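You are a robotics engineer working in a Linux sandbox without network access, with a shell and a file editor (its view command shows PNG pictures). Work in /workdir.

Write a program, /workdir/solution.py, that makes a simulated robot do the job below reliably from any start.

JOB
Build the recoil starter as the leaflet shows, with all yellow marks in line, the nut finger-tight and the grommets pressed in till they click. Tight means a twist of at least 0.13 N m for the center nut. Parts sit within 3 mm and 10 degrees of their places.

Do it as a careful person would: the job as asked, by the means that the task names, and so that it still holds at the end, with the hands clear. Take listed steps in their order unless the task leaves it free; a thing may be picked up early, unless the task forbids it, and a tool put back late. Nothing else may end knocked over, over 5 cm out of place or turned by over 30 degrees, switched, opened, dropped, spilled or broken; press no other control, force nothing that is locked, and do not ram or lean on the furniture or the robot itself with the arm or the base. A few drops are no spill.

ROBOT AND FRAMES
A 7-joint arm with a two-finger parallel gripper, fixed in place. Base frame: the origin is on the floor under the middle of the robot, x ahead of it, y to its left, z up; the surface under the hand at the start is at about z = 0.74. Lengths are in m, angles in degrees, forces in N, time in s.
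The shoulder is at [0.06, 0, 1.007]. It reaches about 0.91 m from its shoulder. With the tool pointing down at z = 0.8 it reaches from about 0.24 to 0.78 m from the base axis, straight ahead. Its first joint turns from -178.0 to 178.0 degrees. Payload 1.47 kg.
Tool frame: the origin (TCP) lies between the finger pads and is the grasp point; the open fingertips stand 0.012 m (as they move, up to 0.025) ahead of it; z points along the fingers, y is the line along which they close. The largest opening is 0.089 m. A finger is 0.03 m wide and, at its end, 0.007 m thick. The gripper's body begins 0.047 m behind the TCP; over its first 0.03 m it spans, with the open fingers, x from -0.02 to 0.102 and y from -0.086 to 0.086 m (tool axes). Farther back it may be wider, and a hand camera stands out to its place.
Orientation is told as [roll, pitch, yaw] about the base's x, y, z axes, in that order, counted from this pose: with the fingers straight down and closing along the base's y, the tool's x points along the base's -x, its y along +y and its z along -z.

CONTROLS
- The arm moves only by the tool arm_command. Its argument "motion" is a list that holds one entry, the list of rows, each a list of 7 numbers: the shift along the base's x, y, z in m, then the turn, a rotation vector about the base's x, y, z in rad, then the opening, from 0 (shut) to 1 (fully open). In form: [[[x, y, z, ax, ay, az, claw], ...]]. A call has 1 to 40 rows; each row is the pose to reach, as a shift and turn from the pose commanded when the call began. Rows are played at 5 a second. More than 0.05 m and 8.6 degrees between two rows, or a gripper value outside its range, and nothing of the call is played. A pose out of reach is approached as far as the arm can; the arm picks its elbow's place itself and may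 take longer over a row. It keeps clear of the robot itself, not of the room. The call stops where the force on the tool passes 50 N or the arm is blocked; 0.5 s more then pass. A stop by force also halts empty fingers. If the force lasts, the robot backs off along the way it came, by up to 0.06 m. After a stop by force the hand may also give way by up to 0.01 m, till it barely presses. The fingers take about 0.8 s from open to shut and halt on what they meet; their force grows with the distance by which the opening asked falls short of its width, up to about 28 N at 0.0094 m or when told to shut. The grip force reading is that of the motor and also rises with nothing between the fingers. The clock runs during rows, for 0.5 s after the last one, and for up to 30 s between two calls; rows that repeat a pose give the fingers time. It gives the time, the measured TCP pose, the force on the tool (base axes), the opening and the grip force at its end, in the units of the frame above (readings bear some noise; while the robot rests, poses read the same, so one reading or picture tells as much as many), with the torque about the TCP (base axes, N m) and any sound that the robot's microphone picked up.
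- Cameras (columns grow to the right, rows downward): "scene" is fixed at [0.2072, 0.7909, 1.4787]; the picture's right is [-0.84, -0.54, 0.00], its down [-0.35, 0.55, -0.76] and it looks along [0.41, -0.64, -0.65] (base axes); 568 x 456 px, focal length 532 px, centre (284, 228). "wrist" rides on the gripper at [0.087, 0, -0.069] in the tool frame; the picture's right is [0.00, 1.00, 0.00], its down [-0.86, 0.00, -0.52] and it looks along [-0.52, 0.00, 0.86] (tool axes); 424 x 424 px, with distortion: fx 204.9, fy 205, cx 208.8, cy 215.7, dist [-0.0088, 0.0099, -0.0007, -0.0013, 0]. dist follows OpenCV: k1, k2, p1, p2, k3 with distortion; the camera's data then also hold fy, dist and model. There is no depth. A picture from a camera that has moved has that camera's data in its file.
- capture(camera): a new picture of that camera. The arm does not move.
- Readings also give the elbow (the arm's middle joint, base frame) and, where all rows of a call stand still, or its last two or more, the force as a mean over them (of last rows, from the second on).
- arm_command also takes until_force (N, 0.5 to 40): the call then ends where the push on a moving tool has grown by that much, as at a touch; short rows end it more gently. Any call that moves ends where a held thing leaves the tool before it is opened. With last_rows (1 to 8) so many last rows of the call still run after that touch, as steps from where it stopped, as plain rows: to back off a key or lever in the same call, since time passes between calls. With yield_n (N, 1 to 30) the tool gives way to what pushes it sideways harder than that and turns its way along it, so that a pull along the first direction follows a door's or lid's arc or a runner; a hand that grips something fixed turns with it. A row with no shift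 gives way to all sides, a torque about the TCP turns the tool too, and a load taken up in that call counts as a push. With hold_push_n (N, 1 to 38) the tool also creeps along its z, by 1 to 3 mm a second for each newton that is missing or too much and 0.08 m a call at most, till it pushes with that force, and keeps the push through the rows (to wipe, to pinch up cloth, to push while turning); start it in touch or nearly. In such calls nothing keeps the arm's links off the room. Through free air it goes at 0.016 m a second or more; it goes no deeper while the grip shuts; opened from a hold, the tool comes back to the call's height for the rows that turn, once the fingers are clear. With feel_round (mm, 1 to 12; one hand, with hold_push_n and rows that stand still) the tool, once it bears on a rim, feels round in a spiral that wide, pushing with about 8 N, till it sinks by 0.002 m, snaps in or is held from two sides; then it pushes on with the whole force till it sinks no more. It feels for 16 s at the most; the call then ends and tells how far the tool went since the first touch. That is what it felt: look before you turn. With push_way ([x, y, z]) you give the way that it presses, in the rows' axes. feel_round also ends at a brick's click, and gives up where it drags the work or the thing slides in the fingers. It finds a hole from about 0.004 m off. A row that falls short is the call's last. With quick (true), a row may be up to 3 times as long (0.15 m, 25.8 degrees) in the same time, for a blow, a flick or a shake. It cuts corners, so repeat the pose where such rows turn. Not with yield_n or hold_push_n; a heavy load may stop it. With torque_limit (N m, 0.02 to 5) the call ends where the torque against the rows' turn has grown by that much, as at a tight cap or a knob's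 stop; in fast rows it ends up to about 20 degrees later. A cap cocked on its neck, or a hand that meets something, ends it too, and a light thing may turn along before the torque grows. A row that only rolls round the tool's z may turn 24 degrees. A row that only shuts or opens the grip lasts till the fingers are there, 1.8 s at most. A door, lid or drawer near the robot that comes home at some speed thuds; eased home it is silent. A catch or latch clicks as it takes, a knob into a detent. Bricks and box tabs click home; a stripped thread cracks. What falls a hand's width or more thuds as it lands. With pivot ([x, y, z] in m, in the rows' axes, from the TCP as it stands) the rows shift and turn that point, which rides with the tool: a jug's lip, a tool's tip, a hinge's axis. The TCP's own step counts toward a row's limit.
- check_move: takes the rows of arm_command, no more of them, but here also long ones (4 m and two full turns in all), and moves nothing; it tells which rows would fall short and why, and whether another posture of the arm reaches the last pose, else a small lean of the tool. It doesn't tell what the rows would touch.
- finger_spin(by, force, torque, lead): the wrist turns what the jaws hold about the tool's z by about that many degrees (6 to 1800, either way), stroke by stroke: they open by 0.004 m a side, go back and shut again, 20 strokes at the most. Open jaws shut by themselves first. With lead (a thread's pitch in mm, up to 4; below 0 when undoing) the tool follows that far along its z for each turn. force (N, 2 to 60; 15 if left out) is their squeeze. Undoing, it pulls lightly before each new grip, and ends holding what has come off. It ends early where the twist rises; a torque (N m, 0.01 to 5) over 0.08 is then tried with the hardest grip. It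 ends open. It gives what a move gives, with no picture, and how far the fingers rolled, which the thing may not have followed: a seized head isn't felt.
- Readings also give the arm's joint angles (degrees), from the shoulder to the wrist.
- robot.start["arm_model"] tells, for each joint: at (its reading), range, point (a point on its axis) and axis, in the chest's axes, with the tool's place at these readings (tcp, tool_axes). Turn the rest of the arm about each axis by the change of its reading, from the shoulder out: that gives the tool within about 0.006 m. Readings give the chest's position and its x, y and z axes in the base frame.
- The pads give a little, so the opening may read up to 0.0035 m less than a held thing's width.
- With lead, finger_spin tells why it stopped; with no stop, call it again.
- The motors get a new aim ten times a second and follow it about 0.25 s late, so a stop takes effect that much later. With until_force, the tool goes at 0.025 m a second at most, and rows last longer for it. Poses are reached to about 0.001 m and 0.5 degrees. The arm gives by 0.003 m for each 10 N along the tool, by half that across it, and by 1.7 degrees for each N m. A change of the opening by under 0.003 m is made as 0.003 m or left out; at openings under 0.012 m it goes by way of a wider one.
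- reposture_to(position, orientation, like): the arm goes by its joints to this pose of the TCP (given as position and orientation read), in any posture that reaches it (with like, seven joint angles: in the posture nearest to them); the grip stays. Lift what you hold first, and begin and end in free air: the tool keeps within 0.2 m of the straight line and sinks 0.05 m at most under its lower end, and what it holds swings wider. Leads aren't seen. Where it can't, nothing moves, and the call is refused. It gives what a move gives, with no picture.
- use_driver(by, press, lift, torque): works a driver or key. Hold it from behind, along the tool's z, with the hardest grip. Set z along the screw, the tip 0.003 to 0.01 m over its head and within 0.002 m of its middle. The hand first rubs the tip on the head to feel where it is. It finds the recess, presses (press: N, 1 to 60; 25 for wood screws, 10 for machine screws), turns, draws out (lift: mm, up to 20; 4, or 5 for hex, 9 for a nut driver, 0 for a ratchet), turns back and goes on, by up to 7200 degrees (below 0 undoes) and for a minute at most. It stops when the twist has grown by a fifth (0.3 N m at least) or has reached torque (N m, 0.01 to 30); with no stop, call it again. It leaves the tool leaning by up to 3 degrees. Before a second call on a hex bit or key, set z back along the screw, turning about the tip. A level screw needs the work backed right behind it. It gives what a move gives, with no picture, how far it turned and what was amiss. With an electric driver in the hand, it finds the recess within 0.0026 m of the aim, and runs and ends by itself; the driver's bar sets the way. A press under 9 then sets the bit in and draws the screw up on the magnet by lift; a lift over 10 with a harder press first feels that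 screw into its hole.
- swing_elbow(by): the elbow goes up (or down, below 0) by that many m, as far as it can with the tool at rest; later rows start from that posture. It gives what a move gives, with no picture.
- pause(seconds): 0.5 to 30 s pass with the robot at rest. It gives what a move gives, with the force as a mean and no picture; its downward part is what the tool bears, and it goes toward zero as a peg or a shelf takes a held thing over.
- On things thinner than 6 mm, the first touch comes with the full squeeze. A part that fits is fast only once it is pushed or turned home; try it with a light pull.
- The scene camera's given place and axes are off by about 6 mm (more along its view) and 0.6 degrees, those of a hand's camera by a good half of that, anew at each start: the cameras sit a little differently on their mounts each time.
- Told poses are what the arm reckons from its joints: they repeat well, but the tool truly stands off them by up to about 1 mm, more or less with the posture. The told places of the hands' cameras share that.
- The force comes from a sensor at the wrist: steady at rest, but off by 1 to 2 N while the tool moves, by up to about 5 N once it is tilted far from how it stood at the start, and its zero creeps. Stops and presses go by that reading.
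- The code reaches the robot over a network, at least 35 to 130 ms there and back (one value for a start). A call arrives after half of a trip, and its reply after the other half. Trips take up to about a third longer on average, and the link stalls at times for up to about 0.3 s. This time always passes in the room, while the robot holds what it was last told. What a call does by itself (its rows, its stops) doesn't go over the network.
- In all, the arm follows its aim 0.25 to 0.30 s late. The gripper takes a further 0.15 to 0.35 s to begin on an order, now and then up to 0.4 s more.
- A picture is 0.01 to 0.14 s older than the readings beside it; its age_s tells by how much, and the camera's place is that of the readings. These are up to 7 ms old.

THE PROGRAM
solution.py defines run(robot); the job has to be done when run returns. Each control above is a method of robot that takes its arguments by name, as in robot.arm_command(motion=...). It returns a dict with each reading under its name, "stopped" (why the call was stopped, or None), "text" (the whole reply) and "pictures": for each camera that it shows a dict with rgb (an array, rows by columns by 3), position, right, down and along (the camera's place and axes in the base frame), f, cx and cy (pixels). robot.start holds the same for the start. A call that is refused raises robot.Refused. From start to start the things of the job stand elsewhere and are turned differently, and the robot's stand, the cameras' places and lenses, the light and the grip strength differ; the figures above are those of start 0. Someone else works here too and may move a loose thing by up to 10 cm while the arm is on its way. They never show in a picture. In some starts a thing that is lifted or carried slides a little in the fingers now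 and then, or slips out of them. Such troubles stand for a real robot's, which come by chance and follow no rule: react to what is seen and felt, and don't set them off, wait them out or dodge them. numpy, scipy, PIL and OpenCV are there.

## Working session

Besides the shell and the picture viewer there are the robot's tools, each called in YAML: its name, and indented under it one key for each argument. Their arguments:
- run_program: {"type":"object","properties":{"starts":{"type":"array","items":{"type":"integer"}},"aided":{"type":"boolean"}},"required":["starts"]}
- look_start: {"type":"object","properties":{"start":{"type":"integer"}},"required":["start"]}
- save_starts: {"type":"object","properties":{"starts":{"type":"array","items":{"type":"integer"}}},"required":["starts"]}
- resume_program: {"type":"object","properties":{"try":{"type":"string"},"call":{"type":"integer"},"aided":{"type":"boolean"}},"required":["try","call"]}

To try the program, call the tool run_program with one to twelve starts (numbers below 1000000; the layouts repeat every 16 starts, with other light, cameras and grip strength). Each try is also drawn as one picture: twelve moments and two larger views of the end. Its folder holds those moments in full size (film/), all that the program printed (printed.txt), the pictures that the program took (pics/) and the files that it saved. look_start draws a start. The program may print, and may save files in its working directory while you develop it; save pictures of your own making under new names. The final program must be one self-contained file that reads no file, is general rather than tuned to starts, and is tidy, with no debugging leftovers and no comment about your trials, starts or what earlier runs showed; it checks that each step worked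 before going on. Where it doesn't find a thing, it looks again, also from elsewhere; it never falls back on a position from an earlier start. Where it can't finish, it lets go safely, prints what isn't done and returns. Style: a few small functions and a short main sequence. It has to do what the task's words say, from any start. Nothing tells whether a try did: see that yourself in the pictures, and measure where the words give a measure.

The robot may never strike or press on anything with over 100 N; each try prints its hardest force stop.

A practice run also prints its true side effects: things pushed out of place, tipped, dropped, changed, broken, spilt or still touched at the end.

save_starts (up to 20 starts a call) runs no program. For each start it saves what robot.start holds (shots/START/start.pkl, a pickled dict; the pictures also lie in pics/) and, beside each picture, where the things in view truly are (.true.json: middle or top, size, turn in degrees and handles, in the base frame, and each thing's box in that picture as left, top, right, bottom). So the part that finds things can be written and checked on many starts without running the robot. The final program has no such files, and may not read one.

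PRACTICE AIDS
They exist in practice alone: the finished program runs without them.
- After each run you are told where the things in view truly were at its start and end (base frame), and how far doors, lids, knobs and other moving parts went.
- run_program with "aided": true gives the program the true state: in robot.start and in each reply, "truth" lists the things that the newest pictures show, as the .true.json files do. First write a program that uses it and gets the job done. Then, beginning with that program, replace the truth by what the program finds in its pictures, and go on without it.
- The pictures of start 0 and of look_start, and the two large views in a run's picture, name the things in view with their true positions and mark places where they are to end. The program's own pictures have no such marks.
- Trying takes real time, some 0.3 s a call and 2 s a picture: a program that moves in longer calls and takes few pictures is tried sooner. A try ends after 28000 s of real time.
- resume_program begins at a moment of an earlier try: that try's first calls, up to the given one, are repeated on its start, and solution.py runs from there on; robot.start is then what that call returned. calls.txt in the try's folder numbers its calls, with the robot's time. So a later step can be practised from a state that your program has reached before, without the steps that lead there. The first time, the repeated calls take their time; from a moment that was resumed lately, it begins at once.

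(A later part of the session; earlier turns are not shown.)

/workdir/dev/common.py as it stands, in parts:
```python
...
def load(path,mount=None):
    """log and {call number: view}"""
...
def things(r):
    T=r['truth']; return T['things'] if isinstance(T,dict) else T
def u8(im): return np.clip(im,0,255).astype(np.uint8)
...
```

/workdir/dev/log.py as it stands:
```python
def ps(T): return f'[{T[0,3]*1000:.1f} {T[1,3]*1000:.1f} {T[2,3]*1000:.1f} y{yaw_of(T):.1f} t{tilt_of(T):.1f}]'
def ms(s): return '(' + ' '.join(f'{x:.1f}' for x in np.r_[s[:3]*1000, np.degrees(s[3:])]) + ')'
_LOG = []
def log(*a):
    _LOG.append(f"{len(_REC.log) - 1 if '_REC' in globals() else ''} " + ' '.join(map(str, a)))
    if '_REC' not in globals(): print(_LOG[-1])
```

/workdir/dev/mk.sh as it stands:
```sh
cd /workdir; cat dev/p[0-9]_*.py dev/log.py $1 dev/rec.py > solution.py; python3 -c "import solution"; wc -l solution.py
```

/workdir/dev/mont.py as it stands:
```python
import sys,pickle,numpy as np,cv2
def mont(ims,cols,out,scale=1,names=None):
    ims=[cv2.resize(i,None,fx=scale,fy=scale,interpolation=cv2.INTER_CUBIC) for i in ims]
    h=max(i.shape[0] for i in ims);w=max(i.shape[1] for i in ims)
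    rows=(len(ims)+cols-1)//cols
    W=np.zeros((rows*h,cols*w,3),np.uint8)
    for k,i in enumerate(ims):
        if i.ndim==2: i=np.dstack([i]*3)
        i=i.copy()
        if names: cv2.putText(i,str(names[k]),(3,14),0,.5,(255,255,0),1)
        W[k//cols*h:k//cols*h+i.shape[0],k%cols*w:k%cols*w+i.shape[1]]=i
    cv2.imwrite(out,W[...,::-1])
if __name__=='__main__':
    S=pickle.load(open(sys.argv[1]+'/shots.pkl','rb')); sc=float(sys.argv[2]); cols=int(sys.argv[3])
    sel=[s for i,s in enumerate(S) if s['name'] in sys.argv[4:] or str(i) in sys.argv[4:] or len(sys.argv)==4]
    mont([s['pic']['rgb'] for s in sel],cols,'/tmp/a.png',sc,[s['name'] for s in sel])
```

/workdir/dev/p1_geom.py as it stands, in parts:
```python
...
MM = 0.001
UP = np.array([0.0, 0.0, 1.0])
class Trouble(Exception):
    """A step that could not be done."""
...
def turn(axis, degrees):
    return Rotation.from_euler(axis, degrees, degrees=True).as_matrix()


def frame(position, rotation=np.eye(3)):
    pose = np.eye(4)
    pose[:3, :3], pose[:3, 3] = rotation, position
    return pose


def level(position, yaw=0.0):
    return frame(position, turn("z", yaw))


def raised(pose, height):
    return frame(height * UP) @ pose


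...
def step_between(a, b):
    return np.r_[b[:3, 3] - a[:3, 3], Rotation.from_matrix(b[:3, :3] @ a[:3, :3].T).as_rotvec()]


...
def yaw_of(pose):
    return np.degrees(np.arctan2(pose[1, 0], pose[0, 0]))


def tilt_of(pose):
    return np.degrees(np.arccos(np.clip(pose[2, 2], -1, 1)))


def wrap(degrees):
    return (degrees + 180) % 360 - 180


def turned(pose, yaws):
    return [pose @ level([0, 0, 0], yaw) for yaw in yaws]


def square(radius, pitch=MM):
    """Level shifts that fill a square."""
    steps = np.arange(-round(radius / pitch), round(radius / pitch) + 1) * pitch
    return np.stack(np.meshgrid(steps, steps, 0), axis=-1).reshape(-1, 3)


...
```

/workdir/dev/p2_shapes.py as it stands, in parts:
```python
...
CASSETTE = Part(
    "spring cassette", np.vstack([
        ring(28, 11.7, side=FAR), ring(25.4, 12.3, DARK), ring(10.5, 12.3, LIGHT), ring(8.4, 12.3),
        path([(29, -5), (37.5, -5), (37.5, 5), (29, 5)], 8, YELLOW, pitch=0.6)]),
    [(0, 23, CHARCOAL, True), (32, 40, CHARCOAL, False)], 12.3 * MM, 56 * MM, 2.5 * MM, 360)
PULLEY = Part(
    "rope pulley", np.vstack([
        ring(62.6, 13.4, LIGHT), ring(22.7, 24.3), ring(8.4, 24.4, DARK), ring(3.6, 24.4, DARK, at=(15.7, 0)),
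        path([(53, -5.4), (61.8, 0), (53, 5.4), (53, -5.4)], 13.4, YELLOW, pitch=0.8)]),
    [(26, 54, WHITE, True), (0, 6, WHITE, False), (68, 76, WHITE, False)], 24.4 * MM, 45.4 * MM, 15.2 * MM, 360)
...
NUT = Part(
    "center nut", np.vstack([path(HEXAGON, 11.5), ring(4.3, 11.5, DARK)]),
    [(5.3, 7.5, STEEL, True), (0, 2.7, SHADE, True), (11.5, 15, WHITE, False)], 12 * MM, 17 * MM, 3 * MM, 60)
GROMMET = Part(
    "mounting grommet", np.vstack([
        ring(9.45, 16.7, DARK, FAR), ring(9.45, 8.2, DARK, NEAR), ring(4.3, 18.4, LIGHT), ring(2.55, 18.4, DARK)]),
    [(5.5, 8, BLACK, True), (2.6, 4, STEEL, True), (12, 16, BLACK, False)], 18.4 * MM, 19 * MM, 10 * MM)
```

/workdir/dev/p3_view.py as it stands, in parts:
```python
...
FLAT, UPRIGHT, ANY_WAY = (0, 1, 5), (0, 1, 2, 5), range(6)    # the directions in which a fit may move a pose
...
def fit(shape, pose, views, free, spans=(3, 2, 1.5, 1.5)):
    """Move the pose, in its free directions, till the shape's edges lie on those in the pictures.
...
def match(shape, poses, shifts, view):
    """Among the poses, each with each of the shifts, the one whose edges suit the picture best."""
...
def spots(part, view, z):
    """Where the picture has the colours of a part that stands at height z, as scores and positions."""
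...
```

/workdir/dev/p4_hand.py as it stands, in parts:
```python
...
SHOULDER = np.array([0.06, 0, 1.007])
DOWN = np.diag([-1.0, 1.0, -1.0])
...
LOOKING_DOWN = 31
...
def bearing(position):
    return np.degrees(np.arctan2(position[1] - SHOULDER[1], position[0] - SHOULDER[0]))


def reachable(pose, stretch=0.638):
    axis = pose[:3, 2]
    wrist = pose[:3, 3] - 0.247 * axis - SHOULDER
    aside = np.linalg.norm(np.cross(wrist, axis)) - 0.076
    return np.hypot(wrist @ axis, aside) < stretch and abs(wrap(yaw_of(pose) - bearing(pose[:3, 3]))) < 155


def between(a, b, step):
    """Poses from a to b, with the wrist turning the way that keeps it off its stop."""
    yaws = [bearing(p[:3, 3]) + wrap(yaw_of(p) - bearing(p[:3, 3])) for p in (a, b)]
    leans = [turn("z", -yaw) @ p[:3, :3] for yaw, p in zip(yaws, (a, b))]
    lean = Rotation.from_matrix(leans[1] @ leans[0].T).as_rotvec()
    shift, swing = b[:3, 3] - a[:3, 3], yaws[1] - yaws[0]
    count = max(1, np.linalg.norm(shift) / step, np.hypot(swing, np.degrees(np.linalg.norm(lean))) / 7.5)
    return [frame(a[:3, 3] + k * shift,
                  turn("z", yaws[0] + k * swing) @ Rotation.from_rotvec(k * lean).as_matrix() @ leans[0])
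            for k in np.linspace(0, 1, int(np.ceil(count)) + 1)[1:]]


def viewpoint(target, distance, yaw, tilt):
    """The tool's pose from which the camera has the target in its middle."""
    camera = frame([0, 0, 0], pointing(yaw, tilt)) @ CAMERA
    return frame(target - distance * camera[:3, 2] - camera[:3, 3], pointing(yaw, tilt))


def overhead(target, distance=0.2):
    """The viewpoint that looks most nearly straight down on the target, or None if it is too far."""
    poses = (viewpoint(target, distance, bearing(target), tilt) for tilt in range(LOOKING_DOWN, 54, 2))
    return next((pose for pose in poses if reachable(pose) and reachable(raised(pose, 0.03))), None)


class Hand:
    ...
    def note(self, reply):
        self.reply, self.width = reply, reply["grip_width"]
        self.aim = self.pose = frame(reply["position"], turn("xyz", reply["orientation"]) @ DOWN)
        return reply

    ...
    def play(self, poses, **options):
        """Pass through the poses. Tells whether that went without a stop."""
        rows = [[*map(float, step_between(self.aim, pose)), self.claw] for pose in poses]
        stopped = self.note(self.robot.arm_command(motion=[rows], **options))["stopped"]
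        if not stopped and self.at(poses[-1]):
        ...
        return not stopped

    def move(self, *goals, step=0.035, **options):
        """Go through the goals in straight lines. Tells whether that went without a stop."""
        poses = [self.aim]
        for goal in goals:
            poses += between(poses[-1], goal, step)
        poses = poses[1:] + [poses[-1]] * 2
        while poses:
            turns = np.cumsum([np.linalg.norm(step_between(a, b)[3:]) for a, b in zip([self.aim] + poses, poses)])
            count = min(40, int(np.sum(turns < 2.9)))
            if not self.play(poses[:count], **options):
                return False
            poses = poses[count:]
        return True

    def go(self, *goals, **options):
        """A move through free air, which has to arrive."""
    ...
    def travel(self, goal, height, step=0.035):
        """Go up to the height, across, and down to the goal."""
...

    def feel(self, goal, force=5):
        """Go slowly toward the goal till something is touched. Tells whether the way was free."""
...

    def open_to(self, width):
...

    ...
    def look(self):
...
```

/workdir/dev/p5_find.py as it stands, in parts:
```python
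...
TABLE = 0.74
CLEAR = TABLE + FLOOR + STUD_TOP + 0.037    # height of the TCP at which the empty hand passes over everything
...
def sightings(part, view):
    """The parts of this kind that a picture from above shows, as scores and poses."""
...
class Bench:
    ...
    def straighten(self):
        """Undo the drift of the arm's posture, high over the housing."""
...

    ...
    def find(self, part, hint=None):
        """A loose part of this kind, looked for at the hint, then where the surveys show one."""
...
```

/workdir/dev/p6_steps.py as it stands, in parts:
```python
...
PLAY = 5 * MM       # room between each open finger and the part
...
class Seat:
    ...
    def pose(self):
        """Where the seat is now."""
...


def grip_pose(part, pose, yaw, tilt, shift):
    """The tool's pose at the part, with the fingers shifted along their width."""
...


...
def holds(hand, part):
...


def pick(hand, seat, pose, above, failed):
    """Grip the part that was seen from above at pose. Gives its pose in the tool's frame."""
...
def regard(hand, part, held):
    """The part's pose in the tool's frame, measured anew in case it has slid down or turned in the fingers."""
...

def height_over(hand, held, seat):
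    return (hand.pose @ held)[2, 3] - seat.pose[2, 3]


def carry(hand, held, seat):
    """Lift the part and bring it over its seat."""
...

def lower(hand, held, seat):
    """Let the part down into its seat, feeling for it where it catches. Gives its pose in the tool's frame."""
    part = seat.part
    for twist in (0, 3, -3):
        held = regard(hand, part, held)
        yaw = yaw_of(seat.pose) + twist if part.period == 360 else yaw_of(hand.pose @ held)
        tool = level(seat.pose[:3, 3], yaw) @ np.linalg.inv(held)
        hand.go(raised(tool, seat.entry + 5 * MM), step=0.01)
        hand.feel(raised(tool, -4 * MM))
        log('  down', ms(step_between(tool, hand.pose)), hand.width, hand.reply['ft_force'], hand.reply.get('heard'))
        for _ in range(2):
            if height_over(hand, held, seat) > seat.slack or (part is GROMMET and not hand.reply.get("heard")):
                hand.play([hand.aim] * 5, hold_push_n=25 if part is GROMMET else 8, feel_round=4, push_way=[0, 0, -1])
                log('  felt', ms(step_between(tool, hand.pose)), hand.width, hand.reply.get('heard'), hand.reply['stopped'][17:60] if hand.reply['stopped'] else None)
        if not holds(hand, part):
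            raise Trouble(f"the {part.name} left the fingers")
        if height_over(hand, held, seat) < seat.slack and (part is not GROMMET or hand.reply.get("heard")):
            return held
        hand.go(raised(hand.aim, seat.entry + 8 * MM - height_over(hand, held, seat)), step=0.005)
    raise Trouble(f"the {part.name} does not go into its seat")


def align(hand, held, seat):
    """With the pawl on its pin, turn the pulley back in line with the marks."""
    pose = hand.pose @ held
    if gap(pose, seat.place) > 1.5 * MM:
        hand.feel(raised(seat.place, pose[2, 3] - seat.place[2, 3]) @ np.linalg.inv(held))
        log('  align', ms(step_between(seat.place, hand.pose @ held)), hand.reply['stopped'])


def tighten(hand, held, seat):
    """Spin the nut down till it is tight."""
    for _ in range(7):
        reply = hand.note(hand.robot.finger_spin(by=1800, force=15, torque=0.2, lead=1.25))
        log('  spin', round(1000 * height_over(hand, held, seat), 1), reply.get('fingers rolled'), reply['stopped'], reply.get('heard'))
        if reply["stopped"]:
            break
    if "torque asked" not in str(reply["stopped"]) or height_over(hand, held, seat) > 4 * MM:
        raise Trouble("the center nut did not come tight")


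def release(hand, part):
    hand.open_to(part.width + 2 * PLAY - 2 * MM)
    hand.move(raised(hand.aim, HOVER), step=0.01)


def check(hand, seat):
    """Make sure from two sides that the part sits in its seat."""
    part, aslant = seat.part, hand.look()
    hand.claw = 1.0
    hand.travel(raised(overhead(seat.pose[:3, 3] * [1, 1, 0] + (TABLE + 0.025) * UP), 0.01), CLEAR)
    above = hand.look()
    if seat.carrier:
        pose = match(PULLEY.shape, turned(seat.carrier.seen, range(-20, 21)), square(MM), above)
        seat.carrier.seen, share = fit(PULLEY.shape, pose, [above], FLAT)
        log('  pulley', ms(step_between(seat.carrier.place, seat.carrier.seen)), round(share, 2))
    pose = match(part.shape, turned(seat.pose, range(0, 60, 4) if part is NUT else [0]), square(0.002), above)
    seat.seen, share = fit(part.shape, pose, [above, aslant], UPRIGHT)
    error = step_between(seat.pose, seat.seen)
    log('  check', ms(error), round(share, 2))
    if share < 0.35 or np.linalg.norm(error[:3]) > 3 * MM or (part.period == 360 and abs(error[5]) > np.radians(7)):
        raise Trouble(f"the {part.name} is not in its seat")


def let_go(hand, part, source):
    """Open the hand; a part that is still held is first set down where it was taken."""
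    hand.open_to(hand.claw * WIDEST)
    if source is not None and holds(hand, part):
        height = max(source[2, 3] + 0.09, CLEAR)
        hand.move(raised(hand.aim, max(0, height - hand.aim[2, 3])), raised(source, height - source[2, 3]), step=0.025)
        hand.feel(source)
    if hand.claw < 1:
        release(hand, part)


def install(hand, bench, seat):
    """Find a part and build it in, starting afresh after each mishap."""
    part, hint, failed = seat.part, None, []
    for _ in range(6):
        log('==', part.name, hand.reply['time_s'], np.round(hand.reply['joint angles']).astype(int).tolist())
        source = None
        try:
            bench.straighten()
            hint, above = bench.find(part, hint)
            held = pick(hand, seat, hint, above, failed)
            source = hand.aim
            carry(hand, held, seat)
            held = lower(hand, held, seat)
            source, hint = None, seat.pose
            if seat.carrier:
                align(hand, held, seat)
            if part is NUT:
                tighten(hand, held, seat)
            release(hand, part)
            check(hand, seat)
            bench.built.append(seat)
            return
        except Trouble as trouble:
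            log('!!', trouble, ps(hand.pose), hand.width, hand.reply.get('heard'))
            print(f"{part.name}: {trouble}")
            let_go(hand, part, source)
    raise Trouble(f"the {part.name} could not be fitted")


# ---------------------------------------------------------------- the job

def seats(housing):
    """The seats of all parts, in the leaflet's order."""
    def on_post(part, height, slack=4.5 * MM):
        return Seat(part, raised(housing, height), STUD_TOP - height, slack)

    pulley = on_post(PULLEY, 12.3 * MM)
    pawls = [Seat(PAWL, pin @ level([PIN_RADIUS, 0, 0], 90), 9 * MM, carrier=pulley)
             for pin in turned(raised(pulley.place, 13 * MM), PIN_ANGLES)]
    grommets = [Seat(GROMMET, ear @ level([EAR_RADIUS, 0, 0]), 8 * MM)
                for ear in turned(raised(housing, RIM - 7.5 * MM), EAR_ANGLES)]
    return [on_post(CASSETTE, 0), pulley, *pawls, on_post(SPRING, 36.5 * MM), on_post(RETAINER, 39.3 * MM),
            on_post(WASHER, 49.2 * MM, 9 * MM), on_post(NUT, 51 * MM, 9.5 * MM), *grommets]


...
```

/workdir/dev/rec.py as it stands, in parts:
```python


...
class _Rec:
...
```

```bash
cd /workdir && cut -c1-170 runs/009_start53/notes.txt | head -30; grep -h -B1 felt runs/009_*/notes.txt | grep -v "0.018\|0.019\|^--" | cut -c1-140; grep -h align runs/009_*/notes.txt | cut -c1-100
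```

```text
15 cal [0.93, 0.92, 0.95, 0.89, 0.93, 0.95, 0.93] (-4.0 2.7 2.3 0.0 -0.3 -0.4) [640.1 199.5 751.2 y179.9 t0.0]
23 == spring cassette 38.5 [2, -6, -7, 143, -2, 10, 1]
25   seen spring cassette [(0.87, '[752.7 45.6 739.2 y-150.9 t0.0]')]
28   tri [752.6 45.4 739.9 y-151.0 t0.0] 0.92 lean [752.7 45.4 740.1 y-150.9 t0.5] 0.93
32   grip [752.6 45.4 764.2 y29.0 t180.0] w 0.0559 (0.6 0.1 -0.1 0.0 0.0 0.2) held [-0.5 -0.2 24.2]
34 !! the arm stopped in row 12: the held thing left the tool; the commanded pose is now the measured one [641.3 198.0 851.7 y-0.4 t179.9] 0.0441 None
37 == spring cassette 63.4 [17, 32, 2, 87, -1, 61, 20]
39   seen spring cassette []
66 !! the arm fell short of its goal [309.9 -42.4 904.4 y12.8 t147.6] 0.0889 None
67 == spring cassette 106.7 [20, -116, -67, 181, -71, 83, 8]
71   seen spring cassette []
73   seen spring cassette []
102 !! the arm fell short of its goal [309.8 -43.8 905.4 y12.8 t147.9] 0.0889 None
103 == spring cassette 170.3 [20, -115, -66, 181, -70, 83, 8]
107   seen spring cassette []
109   seen spring cassette []
138 !! the arm fell short of its goal [310.9 -45.1 904.9 y12.3 t147.7] 0.0889 None
139 == spring cassette 233.1 [20, -115, -67, 181, -71, 83, 8]
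143   seen spring cassette []
145   seen spring cassette []
174 !! the arm fell short of its goal [309.4 -44.1 904.2 y12.7 t147.6] 0.0889 None
175 == spring cassette 296.1 [19, -115, -67, 181, -70, 83, 7]
179   seen spring cassette []
181   seen spring cassette []
210 !! the arm fell short of its goal [309.9 -43.2 904.4 y13.2 t147.8] 0.0889 None
115   down (0.7 0.4 10.2 -0.2 -0.1 0.2) 0.0141 [0.4, -0.2, 1.4] None
116   felt (0.2 -2.0 0.8 -0.1 -0.1 0.2) 0.0141 None  it sank and bears again, or is held from t
174   down (0.7 0.0 11.4 -0.0 -0.1 -0.0) 0.0205 [0.3, -0.1, 0.5] None
175   felt (-2.9 -0.1 2.5 -0.1 -0.5 -0.3) 0.0205 None  it sank and bears again, or is held from t
94   down (0.4 -0.1 10.7 -0.1 -0.0 -0.1) 0.0139 [-0.5, 0.1, 0.9] None
95   felt (-1.6 3.1 1.2 -0.4 -0.2 0.0) 0.0139 None  it sank and bears again, or is held from t
75   down (-0.1 0.1 8.8 0.1 -0.1 0.1) 0.014 [0.0, -0.2, -0.1] None
76   felt (-1.6 -1.0 0.0 0.4 -2.0 -0.9) 0.014 None  it sank and bears again, or is held from t
95   down (0.6 0.1 10.4 -0.1 0.1 0.3) 0.014 [-0.3, -0.3, 1.2] None
96   felt (0.9 4.6 0.9 -0.0 -0.2 -0.0) 0.014 None  it sank and bears again, or is held from t
116   down (0.2 0.7 10.3 0.3 0.2 0.0) 0.014 [-0.1, -0.7, 0.9] None
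117   felt (-4.0 1.6 1.9 0.0 0.5 -0.1) 0.014 None  it sank and bears again, or is held from t
194   down (0.1 0.1 10.3 0.1 0.3 -0.0) 0.0168 [-0.7, -1.5, 0.4] None
195   felt (-1.0 -0.3 6.9 -0.1 0.3 -0.2) 0.0168 None  it sank and bears again, or is held from t
237   down (-0.3 -0.7 8.9 0.1 -0.0 0.0) 0.0179 [0.2, -0.8, 0.2] None
212   down (0.2 0.3 6.9 -0.0 0.1 0.0) 0.0179 [-0.8, 0.0, 0.4] None
114   down (-0.0 0.4 10.5 -0.0 -0.1 0.2) 0.0139 [0.3, 0.6, 1.2] None
115   felt (-0.8 -1.2 0.8 -0.0 -0.1 0.1) 0.0139 None  it sank and bears again, or is held from t
76   align (0.8 -0.4 1.3 0.0 -0.1 0.1) None
96   align (-0.2 0.1 1.4 0.1 -0.1 -0.1) None
117   align (0.9 -0.5 0.9 -0.1 -0.2 0.2) None
96   align (0.1 0.3 1.2 -0.0 0.1 -0.2) None
95   align (0.6 0.2 1.6 -0.1 0.1 0.2) None
97   align (0.3 0.2 0.9 0.1 -0.2 0.1) None
118   align (0.2 -0.5 1.9 -0.1 -0.1 -0.2) None
76   align (-0.3 0.5 1.2 0.2 0.1 0.0) None
76   align (0.3 0.3 0.7 0.0 0.1 -0.1) None
76   align (0.2 0.1 1.3 0.0 -0.1 -0.2) None
116   align (-0.3 0.2 0.7 -0.1 -0.1 -0.1) None
76   align (0.4 -0.4 1.4 0.0 -0.2 -0.0) None
```

```bash
cd /workdir && grep -B7 -A3 "felt (0.9 4.6\|felt (-4.0 1.6\|felt (-1.6 3.1\|felt (0.2 -2.0" runs/009_*/notes.txt | cut -c10-150 | sed 's/.notes.txt//'; cat > /tmp/a.py <<'E'
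exec(open('/workdir/dev/common.py').read())
L,V=load('runs/009_start53')
ims=[]
for k in sorted(V):
    if 39<k<66:
        print(k,ps(V[k].tool),[(round(s,2),ps(p)) for s,p in sightings(CASSETTE,V[k])],[(round(s,2),(p*1000).round()) for s,p in spots(CASSETTE,V[k],.745)])
        if len(ims)<3: ims.append(u8(cv2.resize(V[k].image,None,fx=1.3,fy=1.3)))
print([t for t in things(L[43][2]) if 'cass' in t['name']])
mont(ims,3,'/tmp/m.png',1)
E
python3 /tmp/a.py | cut -c1-250
```

```text
start48-101   check (-0.6 0.6 0.5 0.0 0.0 -1.1) 0.78
start48-101 == starter pawl 170.6 [5, 16, 9, 128, -12, 6, 9]
start48-103   seen starter pawl [(0.97, '[527.4 73.9 738.1 y-5.3 t0.0]'), (0.44, '[602.8 211.0 762.6 y-89.3 t0.0]')]
start48-106   tri [527.3 74.0 740.1 y-5.5 t0.0] 0.92 lean [527.4 74.0 740.1 y-5.5 t1.3] 0.92
start48-110   grip [527.3 74.0 769.8 y-5.5 t180.0] w 0.0141 (0.2 -0.2 -0.2 -0.0 -0.1 0.0) held [-0.3 -0.2 29.5]
start48-113   hand 0.0141 (0.0 0.0 0.2 -0.0 0.0 0.3) 0.89 (-0.1 -0.1 0.0 0.0 -0.0 -0.4) 0.89
start48-115   down (0.7 0.4 10.2 -0.2 -0.1 0.2) 0.0141 [0.4, -0.2, 1.4] None
start48:116   felt (0.2 -2.0 0.8 -0.1 -0.1 0.2) 0.0141 None  it sank and bears again, or is held from t
start48-117   align (0.9 -0.5 0.9 -0.1 -0.2 0.2) None
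start48-122   pulley (0.2 0.1 0.3 0.0 0.0 -0.4) 0.89
start48-122   check (-0.1 -0.7 1.0 0.0 0.0 -0.1) 0.83

start49-80   check (0.7 0.0 0.6 0.0 0.0 0.7) 0.66
start49-80 == starter pawl 136.5 [7, 8, 12, 139, -12, 2, 9]
start49-82   seen starter pawl [(0.66, '[605.9 19.7 736.0 y11.7 t0.0]'), (0.87, '[608.9 -40.2 737.4 y-21.9 t0.0]')]
start49-85   tri [608.9 -40.0 739.9 y-22.6 t0.0] 0.74 lean [608.9 -40.6 740.0 y-22.2 t3.3] 0.78
start49-89   grip [608.9 -40.0 769.6 y-22.6 t180.0] w 0.0139 (0.1 0.0 0.3 -0.0 -0.1 -0.0) held [-0.2  0.1 30. ]
start49-92   hand 0.0139 (0.0 0.0 0.1 0.0 0.0 -0.1) 0.54 (0.1 -0.3 0.0 -0.0 -0.0 0.4) 0.62
start49-94   down (0.4 -0.1 10.7 -0.1 -0.0 -0.1) 0.0139 [-0.5, 0.1, 0.9] None
start49:95   felt (-1.6 3.1 1.2 -0.4 -0.2 0.0) 0.0139 None  it sank and bears again, or is held from t
start49-96   align (0.1 0.3 1.2 -0.0 0.1 -0.2) None
start49-101   pulley (0.4 -0.2 0.2 0.0 0.0 -0.6) 0.91
start49-101   check (0.0 0.7 0.3 0.0 0.0 0.3) 0.71

start54-81   check (0.4 -0.2 1.0 0.0 0.0 -1.2) 0.75
start54-81 == starter pawl 149.4 [17, 8, 4, 140, -2, 2, 2]
start54-83   seen starter pawl [(0.99, '[679.3 -19.4 735.8 y32.3 t0.0]'), (0.83, '[620.9 32.6 736.1 y6.4 t0.0]')]
start54-86   tri [679.0 -19.1 739.0 y32.0 t0.0] 0.7 lean [678.8 -19.2 739.2 y31.7 t2.0] 0.68
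start54-90   grip [679.0 -19.1 768.7 y32.0 t180.0] w 0.014 (0.1 -0.4 0.2 0.1 -0.1 -0.2) held [ 0.1 -0.4 29.9]
start54-93   hand 0.014 (0.0 0.0 0.6 0.0 0.0 1.5) 0.67 (-0.1 0.0 0.0 -0.0 -0.0 0.0) 0.67
start54-95   down (0.6 0.1 10.4 -0.1 0.1 0.3) 0.014 [-0.3, -0.3, 1.2] None
start54:96   felt (0.9 4.6 0.9 -0.0 -0.2 -0.0) 0.014 None  it sank and bears again, or is held from t
start54-97   align (0.3 0.2 0.9 0.1 -0.2 0.1) None
start54-102   pulley (0.3 0.1 0.1 0.0 0.0 -1.1) 0.88
start54-102   check (-0.4 1.0 0.3 0.0 0.0 -1.9) 0.65
start54-102 == starter pawl 186.4 [9, 15, 5, 129, -6, 5, 5]
start54-104   seen starter pawl [(1.0, '[621.4 30.6 736.7 y6.4 t0.0]')]
start54-107   tri [621.1 30.9 739.2 y6.0 t0.0] 0.79 lean [621.2 30.6 739.2 y6.4 t2.9] 0.83
start54-111   grip [621.1 30.9 768.9 y6.0 t180.0] w 0.014 (0.3 -0.3 0.2 0.2 0.2 0.2) held [-0.1 -0.3 29.9]
start54-114   hand 0.014 (0.0 0.0 0.3 0.0 0.0 0.8) 0.85 (-0.0 -0.1 0.0 0.0 0.0 -0.1) 0.84
start54-116   down (0.2 0.7 10.3 0.3 0.2 0.0) 0.014 [-0.1, -0.7, 0.9] None
start54:117   felt (-4.0 1.6 1.9 0.0 0.5 -0.1) 0.014 None  it sank and bears again, or is held from t
start54-118   align (0.2 -0.5 1.9 -0.1 -0.1 -0.2) None
start54-123   pulley (-0.1 -0.2 0.1 0.0 0.0 -1.0) 0.89
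start54-123   check (-0.4 -0.4 -0.3 0.0 0.0 2.2) 0.85
41 [445.2 335.4 944.4 y40.7 t145.8] [(0.03, '[828.9 292.4 742.2 y-54.0 t0.0]')] [(0.35, array([820., 290., 745.]))]
43 [543.2 166.1 943.6 y19.1 t146.0] [] []
45 [569.2 -44.5 943.4 y-4.9 t145.9] [] []
47 [481.1 -161.6 943.8 y-21.1 t145.8] [(0.06, '[671.0 -508.0 745.1 y25.7 t0.0]')] [(0.59, array([ 662., -508.,  745.]))]
49 [508.1 55.1 944.0 y7.0 t146.1] [] []
51 [446.9 232.0 943.3 y30.9 t145.8] [(0.04, '[824.6 301.1 745.1 y-15.0 t0.0]')] [(0.36, array([824., 308., 745.]))]
53 [292.1 386.9 944.2 y59.0 t146.1] [(0.05, '[171.0 276.9 742.5 y-81.0 t0.0]')] [(0.52, array([181., 271., 745.]))]
55 [161.9 522.1 944.4 y79.0 t146.1] [(0.22, '[118.9 386.1 760.4 y-90.1 t0.0]'), (0.07, '[162.7 376.4 745.3 y-75.0 t0.0]'), (0.05, '[163.9 425.4 738.2 y47.1 t0.0]'), (0.05, '[130.4 411.0 748.6 y-45.0 t0.0]')] [(0.66, array([116., 382., 745.])), (0.5, 
57 [408.7 400.0 944.0 y48.8 t146.2] [] []
59 [545.1 215.6 943.4 y24.0 t146.2] [] []
61 [588.0 -55.8 943.7 y-5.8 t146.0] [] []
63 [460.9 -349.0 944.0 y-41.0 t146.0] [(0.06, '[652.8 -519.2 742.5 y32.4 t0.0]'), (0.03, '[650.0 -579.9 745.3 y47.8 t0.0]')] [(0.54, array([ 644., -516.,  745.])), (0.5, array([ 642., -573.,  745.]))]
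[{'name': 'spring cassette', 'centre': [0.652, 0.236, 0.765], 'size': [0.056, 0.065, 0.02], 'yaw': -20.0, 'tilt': 157, 'foot_top_z': [0.74, 0.789]}]
```

View /tmp/m.png

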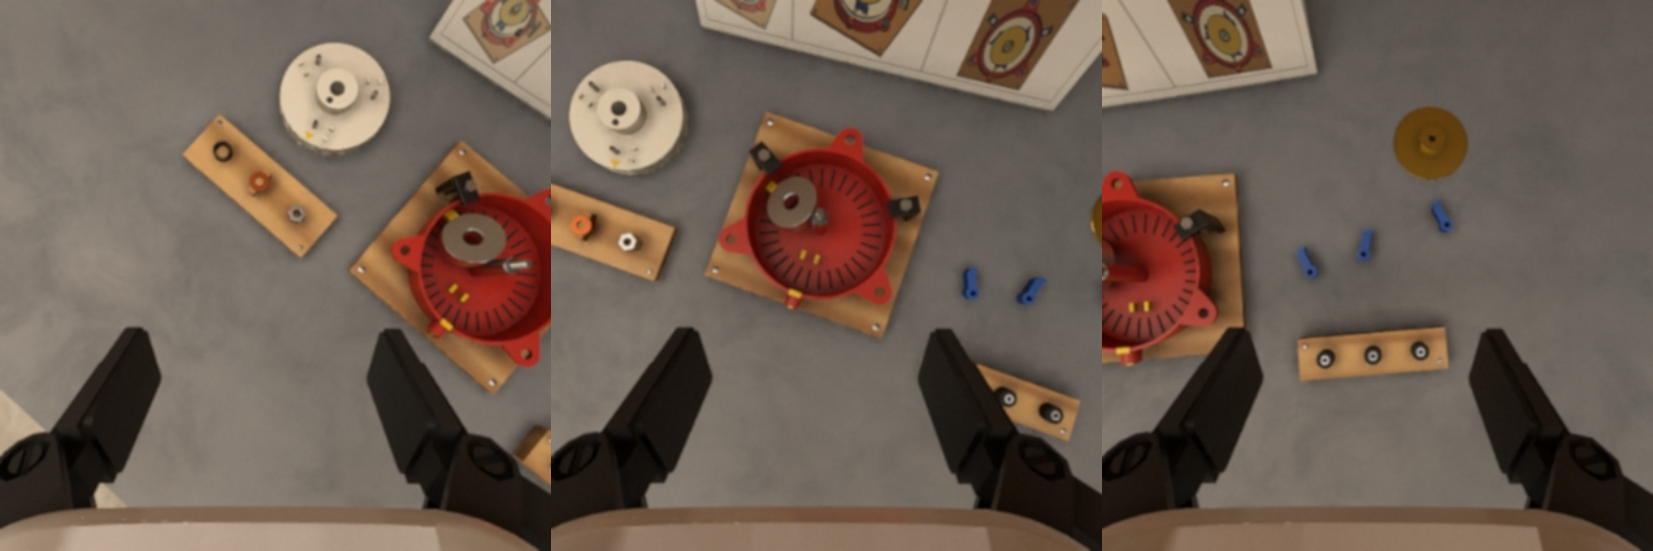

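```bash
cd /workdir && python3 - <<'E'
import glob,re,numpy as np
from collections import defaultdict
D=defaultdict(list)
for r in sorted(glob.glob('runs/009_*')):
    for l in open(r+'/notes.txt'):
        w=l.split()
        if len(w)<2: continue
        if w[1]=='==': name=w[3]
        m=re.findall(r'\(([^)]*)\)',l)
        if w[1]=='check': D[name,'check'].append([*map(float,m[0].split()),float(w[-1])])
        if w[1]=='down': D[name,'down'].append([*map(float,m[0].split()),0])
        if w[1]=='hand': D[name,'hand'].append([*map(float,m[0].split()),float(l.split(')')[1].split()[0])])
        if w[1]=='tri': D[name,'tri'].append([0,0,float(w[4]),0,0,0,float(w[7])])
np.set_printoptions(precision=2,suppress=True,linewidth=200)
for k,v in D.items():
    v=np.array(v)[:,[0,1,2,5,6]]; print(f'{k[0]:9}{k[1]:6}',len(v),'med',np.median(v,0),'min',v.min(0),'max',v.max(0))
E
python3 - <<'E'
import pickle
s=pickle.load(open('/workdir/shots/0/start.pkl','rb'))
for j in s['arm_model']['joints'] if 'joints' in s['arm_model'] else s['arm_model'].items(): print(j)
E
```

```text
cassette tri    12 med [  0.     0.   739.9    0.     0.94] min [  0.     0.   738.8    0.     0.79] max [  0.     0.   741.6    0.     0.96]
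cassette hand   11 med [0.   0.   0.2  0.3  0.77] min [ 0.   0.  -0.3 -0.9  0.6] max [0.   0.   0.5  0.7  0.82]
cassette down   11 med [0.4 0.1 0.  0.  0. ] min [-0.4 -0.2 -0.9 -0.2  0. ] max [0.8 0.5 0.4 0.2 0. ]
cassette check  11 med [ 0.5  0.1 -0.1 -1.2  0.8] min [-0.2  -0.1  -0.6  -3.3   0.71] max [1.   0.4  0.5  2.3  0.83]
pulley   tri    11 med [  0.     0.   740.2    0.     0.93] min [  0.     0.   739.     0.     0.81] max [  0.     0.   742.1    0.     0.98]
pulley   hand   11 med [0.   0.   0.3  0.4  0.74] min [ 0.    0.    0.   -0.3   0.54] max [0.   0.   0.9  1.7  0.87]
pulley   down   11 med [0.4 0.1 0.2 0.1 0. ] min [ 0.1 -0.3 -0.8 -0.3  0. ] max [0.7 0.7 0.8 0.3 0. ]
pulley   check  11 med [ 0.6   0.2   0.1  -0.4   0.89] min [ 0.   -0.3  -0.3  -1.5   0.77] max [0.8  0.5  0.6  0.4  0.91]
pawl     tri    34 med [  0.     0.   740.3    0.     0.86] min [  0.     0.   735.8    0.     0.52] max [  0.     0.   742.1    0.     0.92]
pawl     hand   33 med [0.   0.   0.3  0.2  0.67] min [ 0.    0.   -0.4  -1.7   0.37] max [0.   0.   1.   1.5  0.89]
pawl     down   33 med [0.5 0.2 1.3 0.  0. ] min [-0.3 -0.4  0.8 -0.3  0. ] max [ 0.9  0.8 10.7  0.3  0. ]
pawl     check  33 med [ 0.1  -0.1   0.7  -0.2   0.78] min [-0.6  -0.9  -0.3  -2.    0.63] max [1.1  1.   2.4  2.2  0.91]
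spring   tri    11 med [  0.     0.   748.5    0.     0.94] min [  0.     0.   746.6    0.     0.81] max [  0.    0.  750.4   0.    1. ]
spring   hand   11 med [0.   0.   0.5  0.   0.58] min [ 0.    0.   -0.7   0.    0.26] max [0.   0.   2.6  0.   0.73]
spring   down   11 med [0.6 0.2 1.5 0.  0. ] min [ 0.3 -0.1  0.8 -0.1  0. ] max [1.3 0.6 3.5 0.1 0. ]
spring   check  11 med [0.1  0.1  0.6  0.2  0.89] min [-0.4  -0.4  -0.2   0.1   0.71] max [0.8  0.6  1.6  0.3  0.92]
retainer tri    11 med [  0.     0.   740.3    0.     0.78] min [  0.     0.   739.3    0.     0.64] max [  0.     0.   741.9    0.     0.86]
retainer hand   11 med [0.   0.   0.3  0.   0.65] min [ 0.    0.   -0.1   0.    0.54] max [0.   0.   0.8  0.   0.73]
retainer down   11 med [ 0.3  0.1 -0.3  0.   0. ] min [-0.3 -0.1 -0.9 -0.1  0. ] max [ 0.8  0.4  0.4 -0.   0. ]
retainer check  11 med [ 0.6   0.1  -0.5  -0.1   0.72] min [-0.1  -0.1  -1.   -0.6   0.63] max [ 0.9   0.4  -0.1   0.7   0.75]
washer   tri    11 med [  0.     0.   755.7    0.     0.79] min [  0.     0.   754.8    0.     0.51] max [  0.     0.   756.5    0.     0.88]
washer   hand   11 med [ 0.    0.   -0.6   0.    0.64] min [ 0.   0.  -1.3  0.   0.5] max [0.   0.   0.2  0.   0.82]
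washer   down   11 med [0.2 0.  3.  0.  0. ] min [-0.2 -0.3  1.5  0.   0. ] max [ 0.8  0.6 11.4  0.   0. ]
washer   check  11 med [ 0.3   0.2  -0.5  -0.2   0.76] min [ 0.   -1.2  -1.2  -0.3   0.65] max [1.   0.5  1.1  0.   0.87]
nut      tri    12 med [  0.     0.   748.6    0.     0.97] min [  0.     0.   746.7    0.     0.82] max [  0.    0.  750.5   0.    1. ]
nut      hand   11 med [ 0.   0.   0.3 -0.5  0.8] min [ 0.    0.   -2.3  -2.8   0.69] max [0.   0.   0.9  4.5  0.88]
nut      down   11 med [0.2 0.  8.6 0.  0. ] min [-0.5 -0.2  7.3  0.   0. ] max [ 0.8  0.4 10.3  0.   0. ]
nut      check  11 med [-0.2   0.   -0.1   3.1   0.98] min [-0.5  -0.5  -0.5  -1.2   0.68] max [ 0.1  0.5  0.5 10.5  1. ]
grommet  tri    34 med [  0.    0.  746.3   0.    1. ] min [  0.     0.   740.1    0.     0.85] max [  0.    0.  747.6   0.    1. ]
grommet  hand   33 med [0.  0.  0.6 0.  0.9] min [ 0.    0.   -0.1   0.    0.51] max [0.  0.  1.3 0.  1. ]
grommet  down   33 med [ 0.2 -0.1  2.   0.   0. ] min [-0.5 -0.7  0.9 -0.1  0. ] max [1.2 0.7 8.9 0.  0. ]
grommet  check  33 med [-0.2  -0.2   0.1   0.    0.99] min [-2.2  -1.2  -0.7  -0.1   0.82] max [1.6 1.2 0.7 0.2 1. ]
('at', [-109.21, -46.55, 74.31, 102.14, 44.4, 92.67, 141.2])
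('range', [[-175.0, 175.0], [-116.0, 118.0], [-175.0, 175.0], [-3.0, 181.0], [-175.0, 175.0], [-95.0, 178.0], [-175.0, 175.0]])
('point', [[0.06, 0.0, 0.0], [0.06, 0.0, 0.0], [0.13, 0.2009, 0.2015], [0.1745, 0.175, 0.2118], [0.4731, 0.0046, 0.2833], [0.4731, 0.0046, 0.2833], [0.5324, -0.043, 0.1864]])
('axis', [[0.0, 0.0, 1.0], [0.9443, -0.3291, 0.0], [0.2389, 0.6855, 0.6877], [0.4733, 0.5362, -0.6989], [0.7787, -0.6256, 0.0473], [0.6263, 0.7796, 0.0], [0.0006, -0.0005, -1.0]])
('slides', [False, False, False, False, False, False, False])
('tcp', [0.5325, -0.0431, 0.0366])
('tool_axes', [[-1.0, -0.0004, -0.0006], [-0.0004, 1.0, -0.0005], [0.0006, -0.0005, -1.0]])
```

```bash
cd /workdir && python3 - <<'E'
def sub(f,a,b):
    s=open(f).read(); assert s.count(a)==1,(f,a,s.count(a)); open(f,'w').write(s.replace(a,b))
f='dev/p4_hand.py'
s=open(f).read()
a=s.index('def between'); b=s.index('def viewpoint')
s=s[:a]+'''def between(a, b, step):
    """Poses from a to b on a way round the shoulder, with the wrist turning so that it keeps off its stop."""
    sides = np.array([bearing(p[:3, 3]) for p in (a, b)])
    yaws = sides + wrap(np.array([yaw_of(a), yaw_of(b)]) - sides)
    near, far = (turn("z", -side) @ (p[:3, 3] - SHOULDER) for side, p in zip(sides, (a, b)))
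    first, last = (turn("z", -yaw) @ p[:3, :3] for yaw, p in zip(yaws, (a, b)))
    lean = Rotation.from_matrix(last @ first.T).as_rotvec()
    length = np.hypot(np.linalg.norm(far - near), max(near[0], far[0]) * np.radians(np.ptp(sides)))
    count = max(1, length / step, np.hypot(np.ptp(yaws), np.degrees(np.linalg.norm(lean))) / 7.5)
    return [frame(SHOULDER + turn("z", sides @ [1 - k, k]) @ (near + k * (far - near)),
                  turn("z", yaws @ [1 - k, k]) @ Rotation.from_rotvec(k * lean).as_matrix() @ first)
            for k in np.linspace(0, 1, int(np.ceil(count)) + 1)[1:]]


'''+s[b:]
s=s.replace('"""Go through the goals in straight lines. Tells','"""Go through the goals. Tells')
s=s.replace("return np.hypot(wrist @ axis, aside) < stretch and abs(wrap(yaw_of(pose) - bearing(pose[:3, 3]))) < 155",
"return (np.linalg.norm(wrist[:2]) > 0.18 and np.hypot(wrist @ axis, aside) < stretch\n            and abs(wrap(yaw_of(pose) - bearing(pose[:3, 3]))) < 155)")
open(f,'w').write(s)
E
cat > /tmp/a.py <<'E'
exec(open('/workdir/dev/common.py').read())
for t in [(.535,-.095),(.535,.005),(.5,.1),(.45,.1),(.4,0),(.35,0)]:
    p=overhead(np.array([*t,.755]))
    q=viewpoint(np.array([*t,.755]),.2,bearing(t),31); w=q[:3,3]-.247*q[:3,2]-SHOULDER
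    print(t,p is not None,np.linalg.norm(w[:2]).round(3),w[2].round(3))
for r in ['009_start53','009_start48']:
    L=pickle.load(open('runs/'+r+'/log.pkl','rb'))
    out=[]
    for n,k,rep in L:
        if rep.get('position') is not None:
            q=frame(rep["position"], turn("xyz", rep["orientation"]) @ DOWN); w=q[:3,3]-.247*q[:3,2]-SHOULDER
            out.append((round(np.linalg.norm(w[:2]),3),round(w[2],3),rep['joint angles'][3]))
    print(sorted(out)[:12:2], sorted(out,key=lambda o:-o[2])[:10:2])
E
python3 /tmp/a.py
```

```text
(0.535, -0.095) True 0.319 0.056
(0.535, 0.005) True 0.309 0.056
(0.5, 0.1) True 0.286 0.056
(0.45, 0.1) True 0.237 0.056
(0.4, 0) False 0.174 0.056
(0.35, 0) False 0.124 0.056
[(np.float64(0.141), np.float64(0.106), 181.4), (np.float64(0.142), np.float64(0.105), 181.3), (np.float64(0.142), np.float64(0.105), 181.5), (np.float64(0.142), np.float64(0.106), 181.3), (np.float64(0.143), np.float64(0.105), 181.3), (np.float64(0.143), np.float64(0.106), 181.0)] [(np.float64(0.142), np.float64(0.105), 181.5), (np.float64(0.141), np.float64(0.106), 181.4), (np.float64(0.142), np.float64(0.105), 181.4), (np.float64(0.142), np.float64(0.106), 181.3), (np.float64(0.142), np.float64(0.106), 181.3)]
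[(np.float64(0.305), np.float64(0.055), 160.1), (np.float64(0.31), np.float64(0.056), 152.4), (np.float64(0.312), np.float64(0.056), 156.8), (np.float64(0.319), np.float64(0.056), 156.6), (np.float64(0.35), np.float64(0.056), 149.9), (np.float64(0.373), np.float64(0.141), 143.4)] [(np.float64(0.305), np.float64(0.055), 160.1), (np.float64(0.31), np.float64(0.056), 157.0), (np.float64(0.317), np.float64(0.056), 156.6), (np.float64(0.31), np.float64(0.056), 152.4), (np.float64(0.336), np.float64(-0.018), 147.8)]
```

```bash
cd /workdir && python3 - <<'E'
def sub(f,a,b):
    s=open(f).read(); assert s.count(a)==1,(f,a,s.count(a)); open(f,'w').write(s.replace(a,b))
sub('dev/p4_hand.py','''    poses = (viewpoint(target, distance, bearing(target), tilt) for tilt in range(LOOKING_DOWN, 54, 2))
''','''    tilts = sorted(range(1, 54, 2), key=lambda tilt: abs(tilt - LOOKING_DOWN))
    poses = (viewpoint(target, distance, bearing(target), tilt) for tilt in tilts)
''')
f='dev/p6_steps.py'
s=open(f).read()
a=s.index('def lower('); b=s.index('def align')
s=s[:a]+'''def lower(hand, held, seat):
    """Let the part down into its seat, feeling for it where it catches. Gives its pose in the tool's frame."""
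    part = seat.part
    for twist in [0] if seat.carrier else [0, 3, -3]:
        held = regard(hand, part, held)
        yaw = yaw_of(seat.pose) + twist if part.period == 360 else yaw_of(hand.pose @ held)
        tool = level(seat.pose[:3, 3], yaw) @ np.linalg.inv(held)
        hand.go(raised(tool, seat.entry + 5 * MM), step=0.01)
        hand.feel(raised(tool, -4 * MM))
        log('  down', ms(step_between(tool, hand.pose)), hand.width, hand.reply['ft_force'], hand.reply.get('heard'))
        for _ in range(2):
            if not clicked(hand) if part is GROMMET else height_over(hand, held, seat) > seat.slack - MM:
                hand.play([hand.aim] * 5, hold_push_n=25 if part is GROMMET else 8, feel_round=4, push_way=[0, 0, -1])
                log('  felt', ms(step_between(tool, hand.pose)), hand.width, hand.reply.get('heard'), hand.reply['stopped'][17:60] if hand.reply['stopped'] else None)
        if not holds(hand, part):
            raise Trouble(f"the {part.name} left the fingers")
        if height_over(hand, held, seat) < seat.slack and (clicked(hand) or part is not GROMMET):
            return held
        hand.go(raised(hand.aim, seat.entry + 8 * MM - height_over(hand, held, seat)), step=0.005)
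    raise Trouble(f"the {part.name} does not go into its seat")


'''+s[b:]
s=s.replace('''def height_over(''','''def clicked(hand):
    return any(sound in str(hand.reply.get("heard")) for sound in ("snap", "click"))


def height_over(''')
a=s.index('def tighten('); b=s.index('def release')
s=s[:a]+'''def tighten(hand, held, seat):
    """Spin the nut down till it is tight, with the tool's axis on that of the stud."""
    nut = hand.pose @ held
    if np.linalg.norm(held[:2, 3]) > 2 * MM or tilt_of(hand.pose) < 178:
        hand.open_to(NUT.width + 2 * PLAY)
        hand.go(grip_pose(NUT, nut, yaw_of(hand.pose), 0, 0), step=0.005)
        held = np.linalg.inv(hand.pose) @ nut
    for _ in range(7):
        reply = hand.note(hand.robot.finger_spin(by=1800, force=15, torque=0.2, lead=1.25))
        log('  spin', round(1000 * height_over(hand, held, seat), 1), reply.get('fingers rolled'), reply['stopped'], reply.get('heard'))
        if reply["stopped"]:
            break
    if "torque asked" not in str(reply["stopped"]) or height_over(hand, held, seat) > 4 * MM:
        raise Trouble("the center nut did not come tight")


'''+s[b:]
a=s.index('def check('); b=s.index('def let_go')
s=s[:a]+'''def review(hand, seat):
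    """A picture of the seat from above, which also tells how the pulley has turned if the seat is on it."""
    hand.claw = 1.0
    hand.travel(raised(overhead(seat.pose[:3, 3] * [1, 1, 0] + (TABLE + 0.025) * UP), 0.01), CLEAR)
    view = hand.look()
    if seat.carrier:
        pose = match(PULLEY.shape, turned(seat.carrier.seen, range(-30, 31)), square(MM), view)
        seat.carrier.seen, share = fit(PULLEY.shape, pose, [view], FLAT)
        log('  pulley', ms(step_between(seat.carrier.place, seat.carrier.seen)), round(share, 2))
    return view


def check(hand, seat):
    """Make sure from two sides that the part sits in its seat."""
    part, aslant, above = seat.part, hand.look(), review(hand, seat)
    pose = match(part.shape, [seat.pose], square(0.002), above)
    seat.seen, share = fit(part.shape, pose, [above, aslant], UPRIGHT)
    error = step_between(seat.pose, seat.seen)
    log('  check', ms(error), round(share, 2))
    if share < 0.35 or np.linalg.norm(error[:3]) > 3.5 * MM or (part.period and abs(error[5]) > np.radians(7)):
        raise Trouble(f"the {part.name} is not in its seat")


'''+s[b:]
a=s.index('def install('); b=s.index('# ---------------------------------------------------------------- the job')
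s=s[:a]+'''def install(hand, bench, seat):
    """Find a part and build it in, starting afresh after each mishap."""
    part, hint, failed = seat.part, None, []
    for _ in range(6):
        log('==', part.name, hand.reply['time_s'], np.round(hand.reply['joint angles']).astype(int).tolist())
        source = None
        try:
            bench.straighten()
            hint, above = bench.find(part, hint)
            held = pick(hand, seat, hint, above, failed)
            source = hand.aim
            carry(hand, held, seat)
            held = lower(hand, held, seat)
            source, hint = None, seat.pose
            if seat.carrier:
                align(hand, held, seat)
            if part is NUT:
                tighten(hand, held, seat)
            release(hand, part)
            if part not in (NUT, GROMMET):
                check(hand, seat)
            bench.built.append(seat)
            return
        except Trouble as trouble:
            log('!!', trouble, ps(hand.pose), hand.width, hand.reply.get('heard'))
            print(f"{part.name}: {trouble}")
            if source is not None and not holds(hand, part):
                hint = hand.pose @ held
            let_go(hand, part, source)
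            if seat.carrier:
                review(hand, seat)
    raise Trouble(f"the {part.name} could not be fitted")


'''+s[b:]
s=s.replace("49.2 * MM, 9 * MM), on_post(NUT, 51 * MM, 9.5 * MM)","49.2 * MM, 9.5 * MM), on_post(NUT, 51 * MM, 10 * MM)")
open(f,'w').write(s)
E
sh dev/mk.sh; grep -h "heard\|felt" runs/009_start49/notes.txt | cut -c1-120 | tail -4; grep -h spin runs/009_start49/notes.txt | cut -c1-200
```

```text
971 solution.py
95   felt (-1.6 3.1 1.2 -0.4 -0.2 0.0) 0.0139 None  it sank and bears again, or is held from t
214   felt (-0.2 -0.8 -0.2 1.4 -2.0 0.1) 0.0188 snap  it sank and bears again, or is held from t
234   felt (-0.7 0.8 -0.0 -0.2 -0.2 0.2) 0.0185 snap  it sank and bears again, or is held from t
254   felt (-1.3 -1.5 -0.5 0.6 -0.4 0.1) 0.0185 snap  it sank and bears again, or is held from t
192   spin 4.2 1080.0 None None
193   spin 1.1 900.0 None None
194   spin 0.7 183.0 the twist at the wrist rose to the torque asked for None
```

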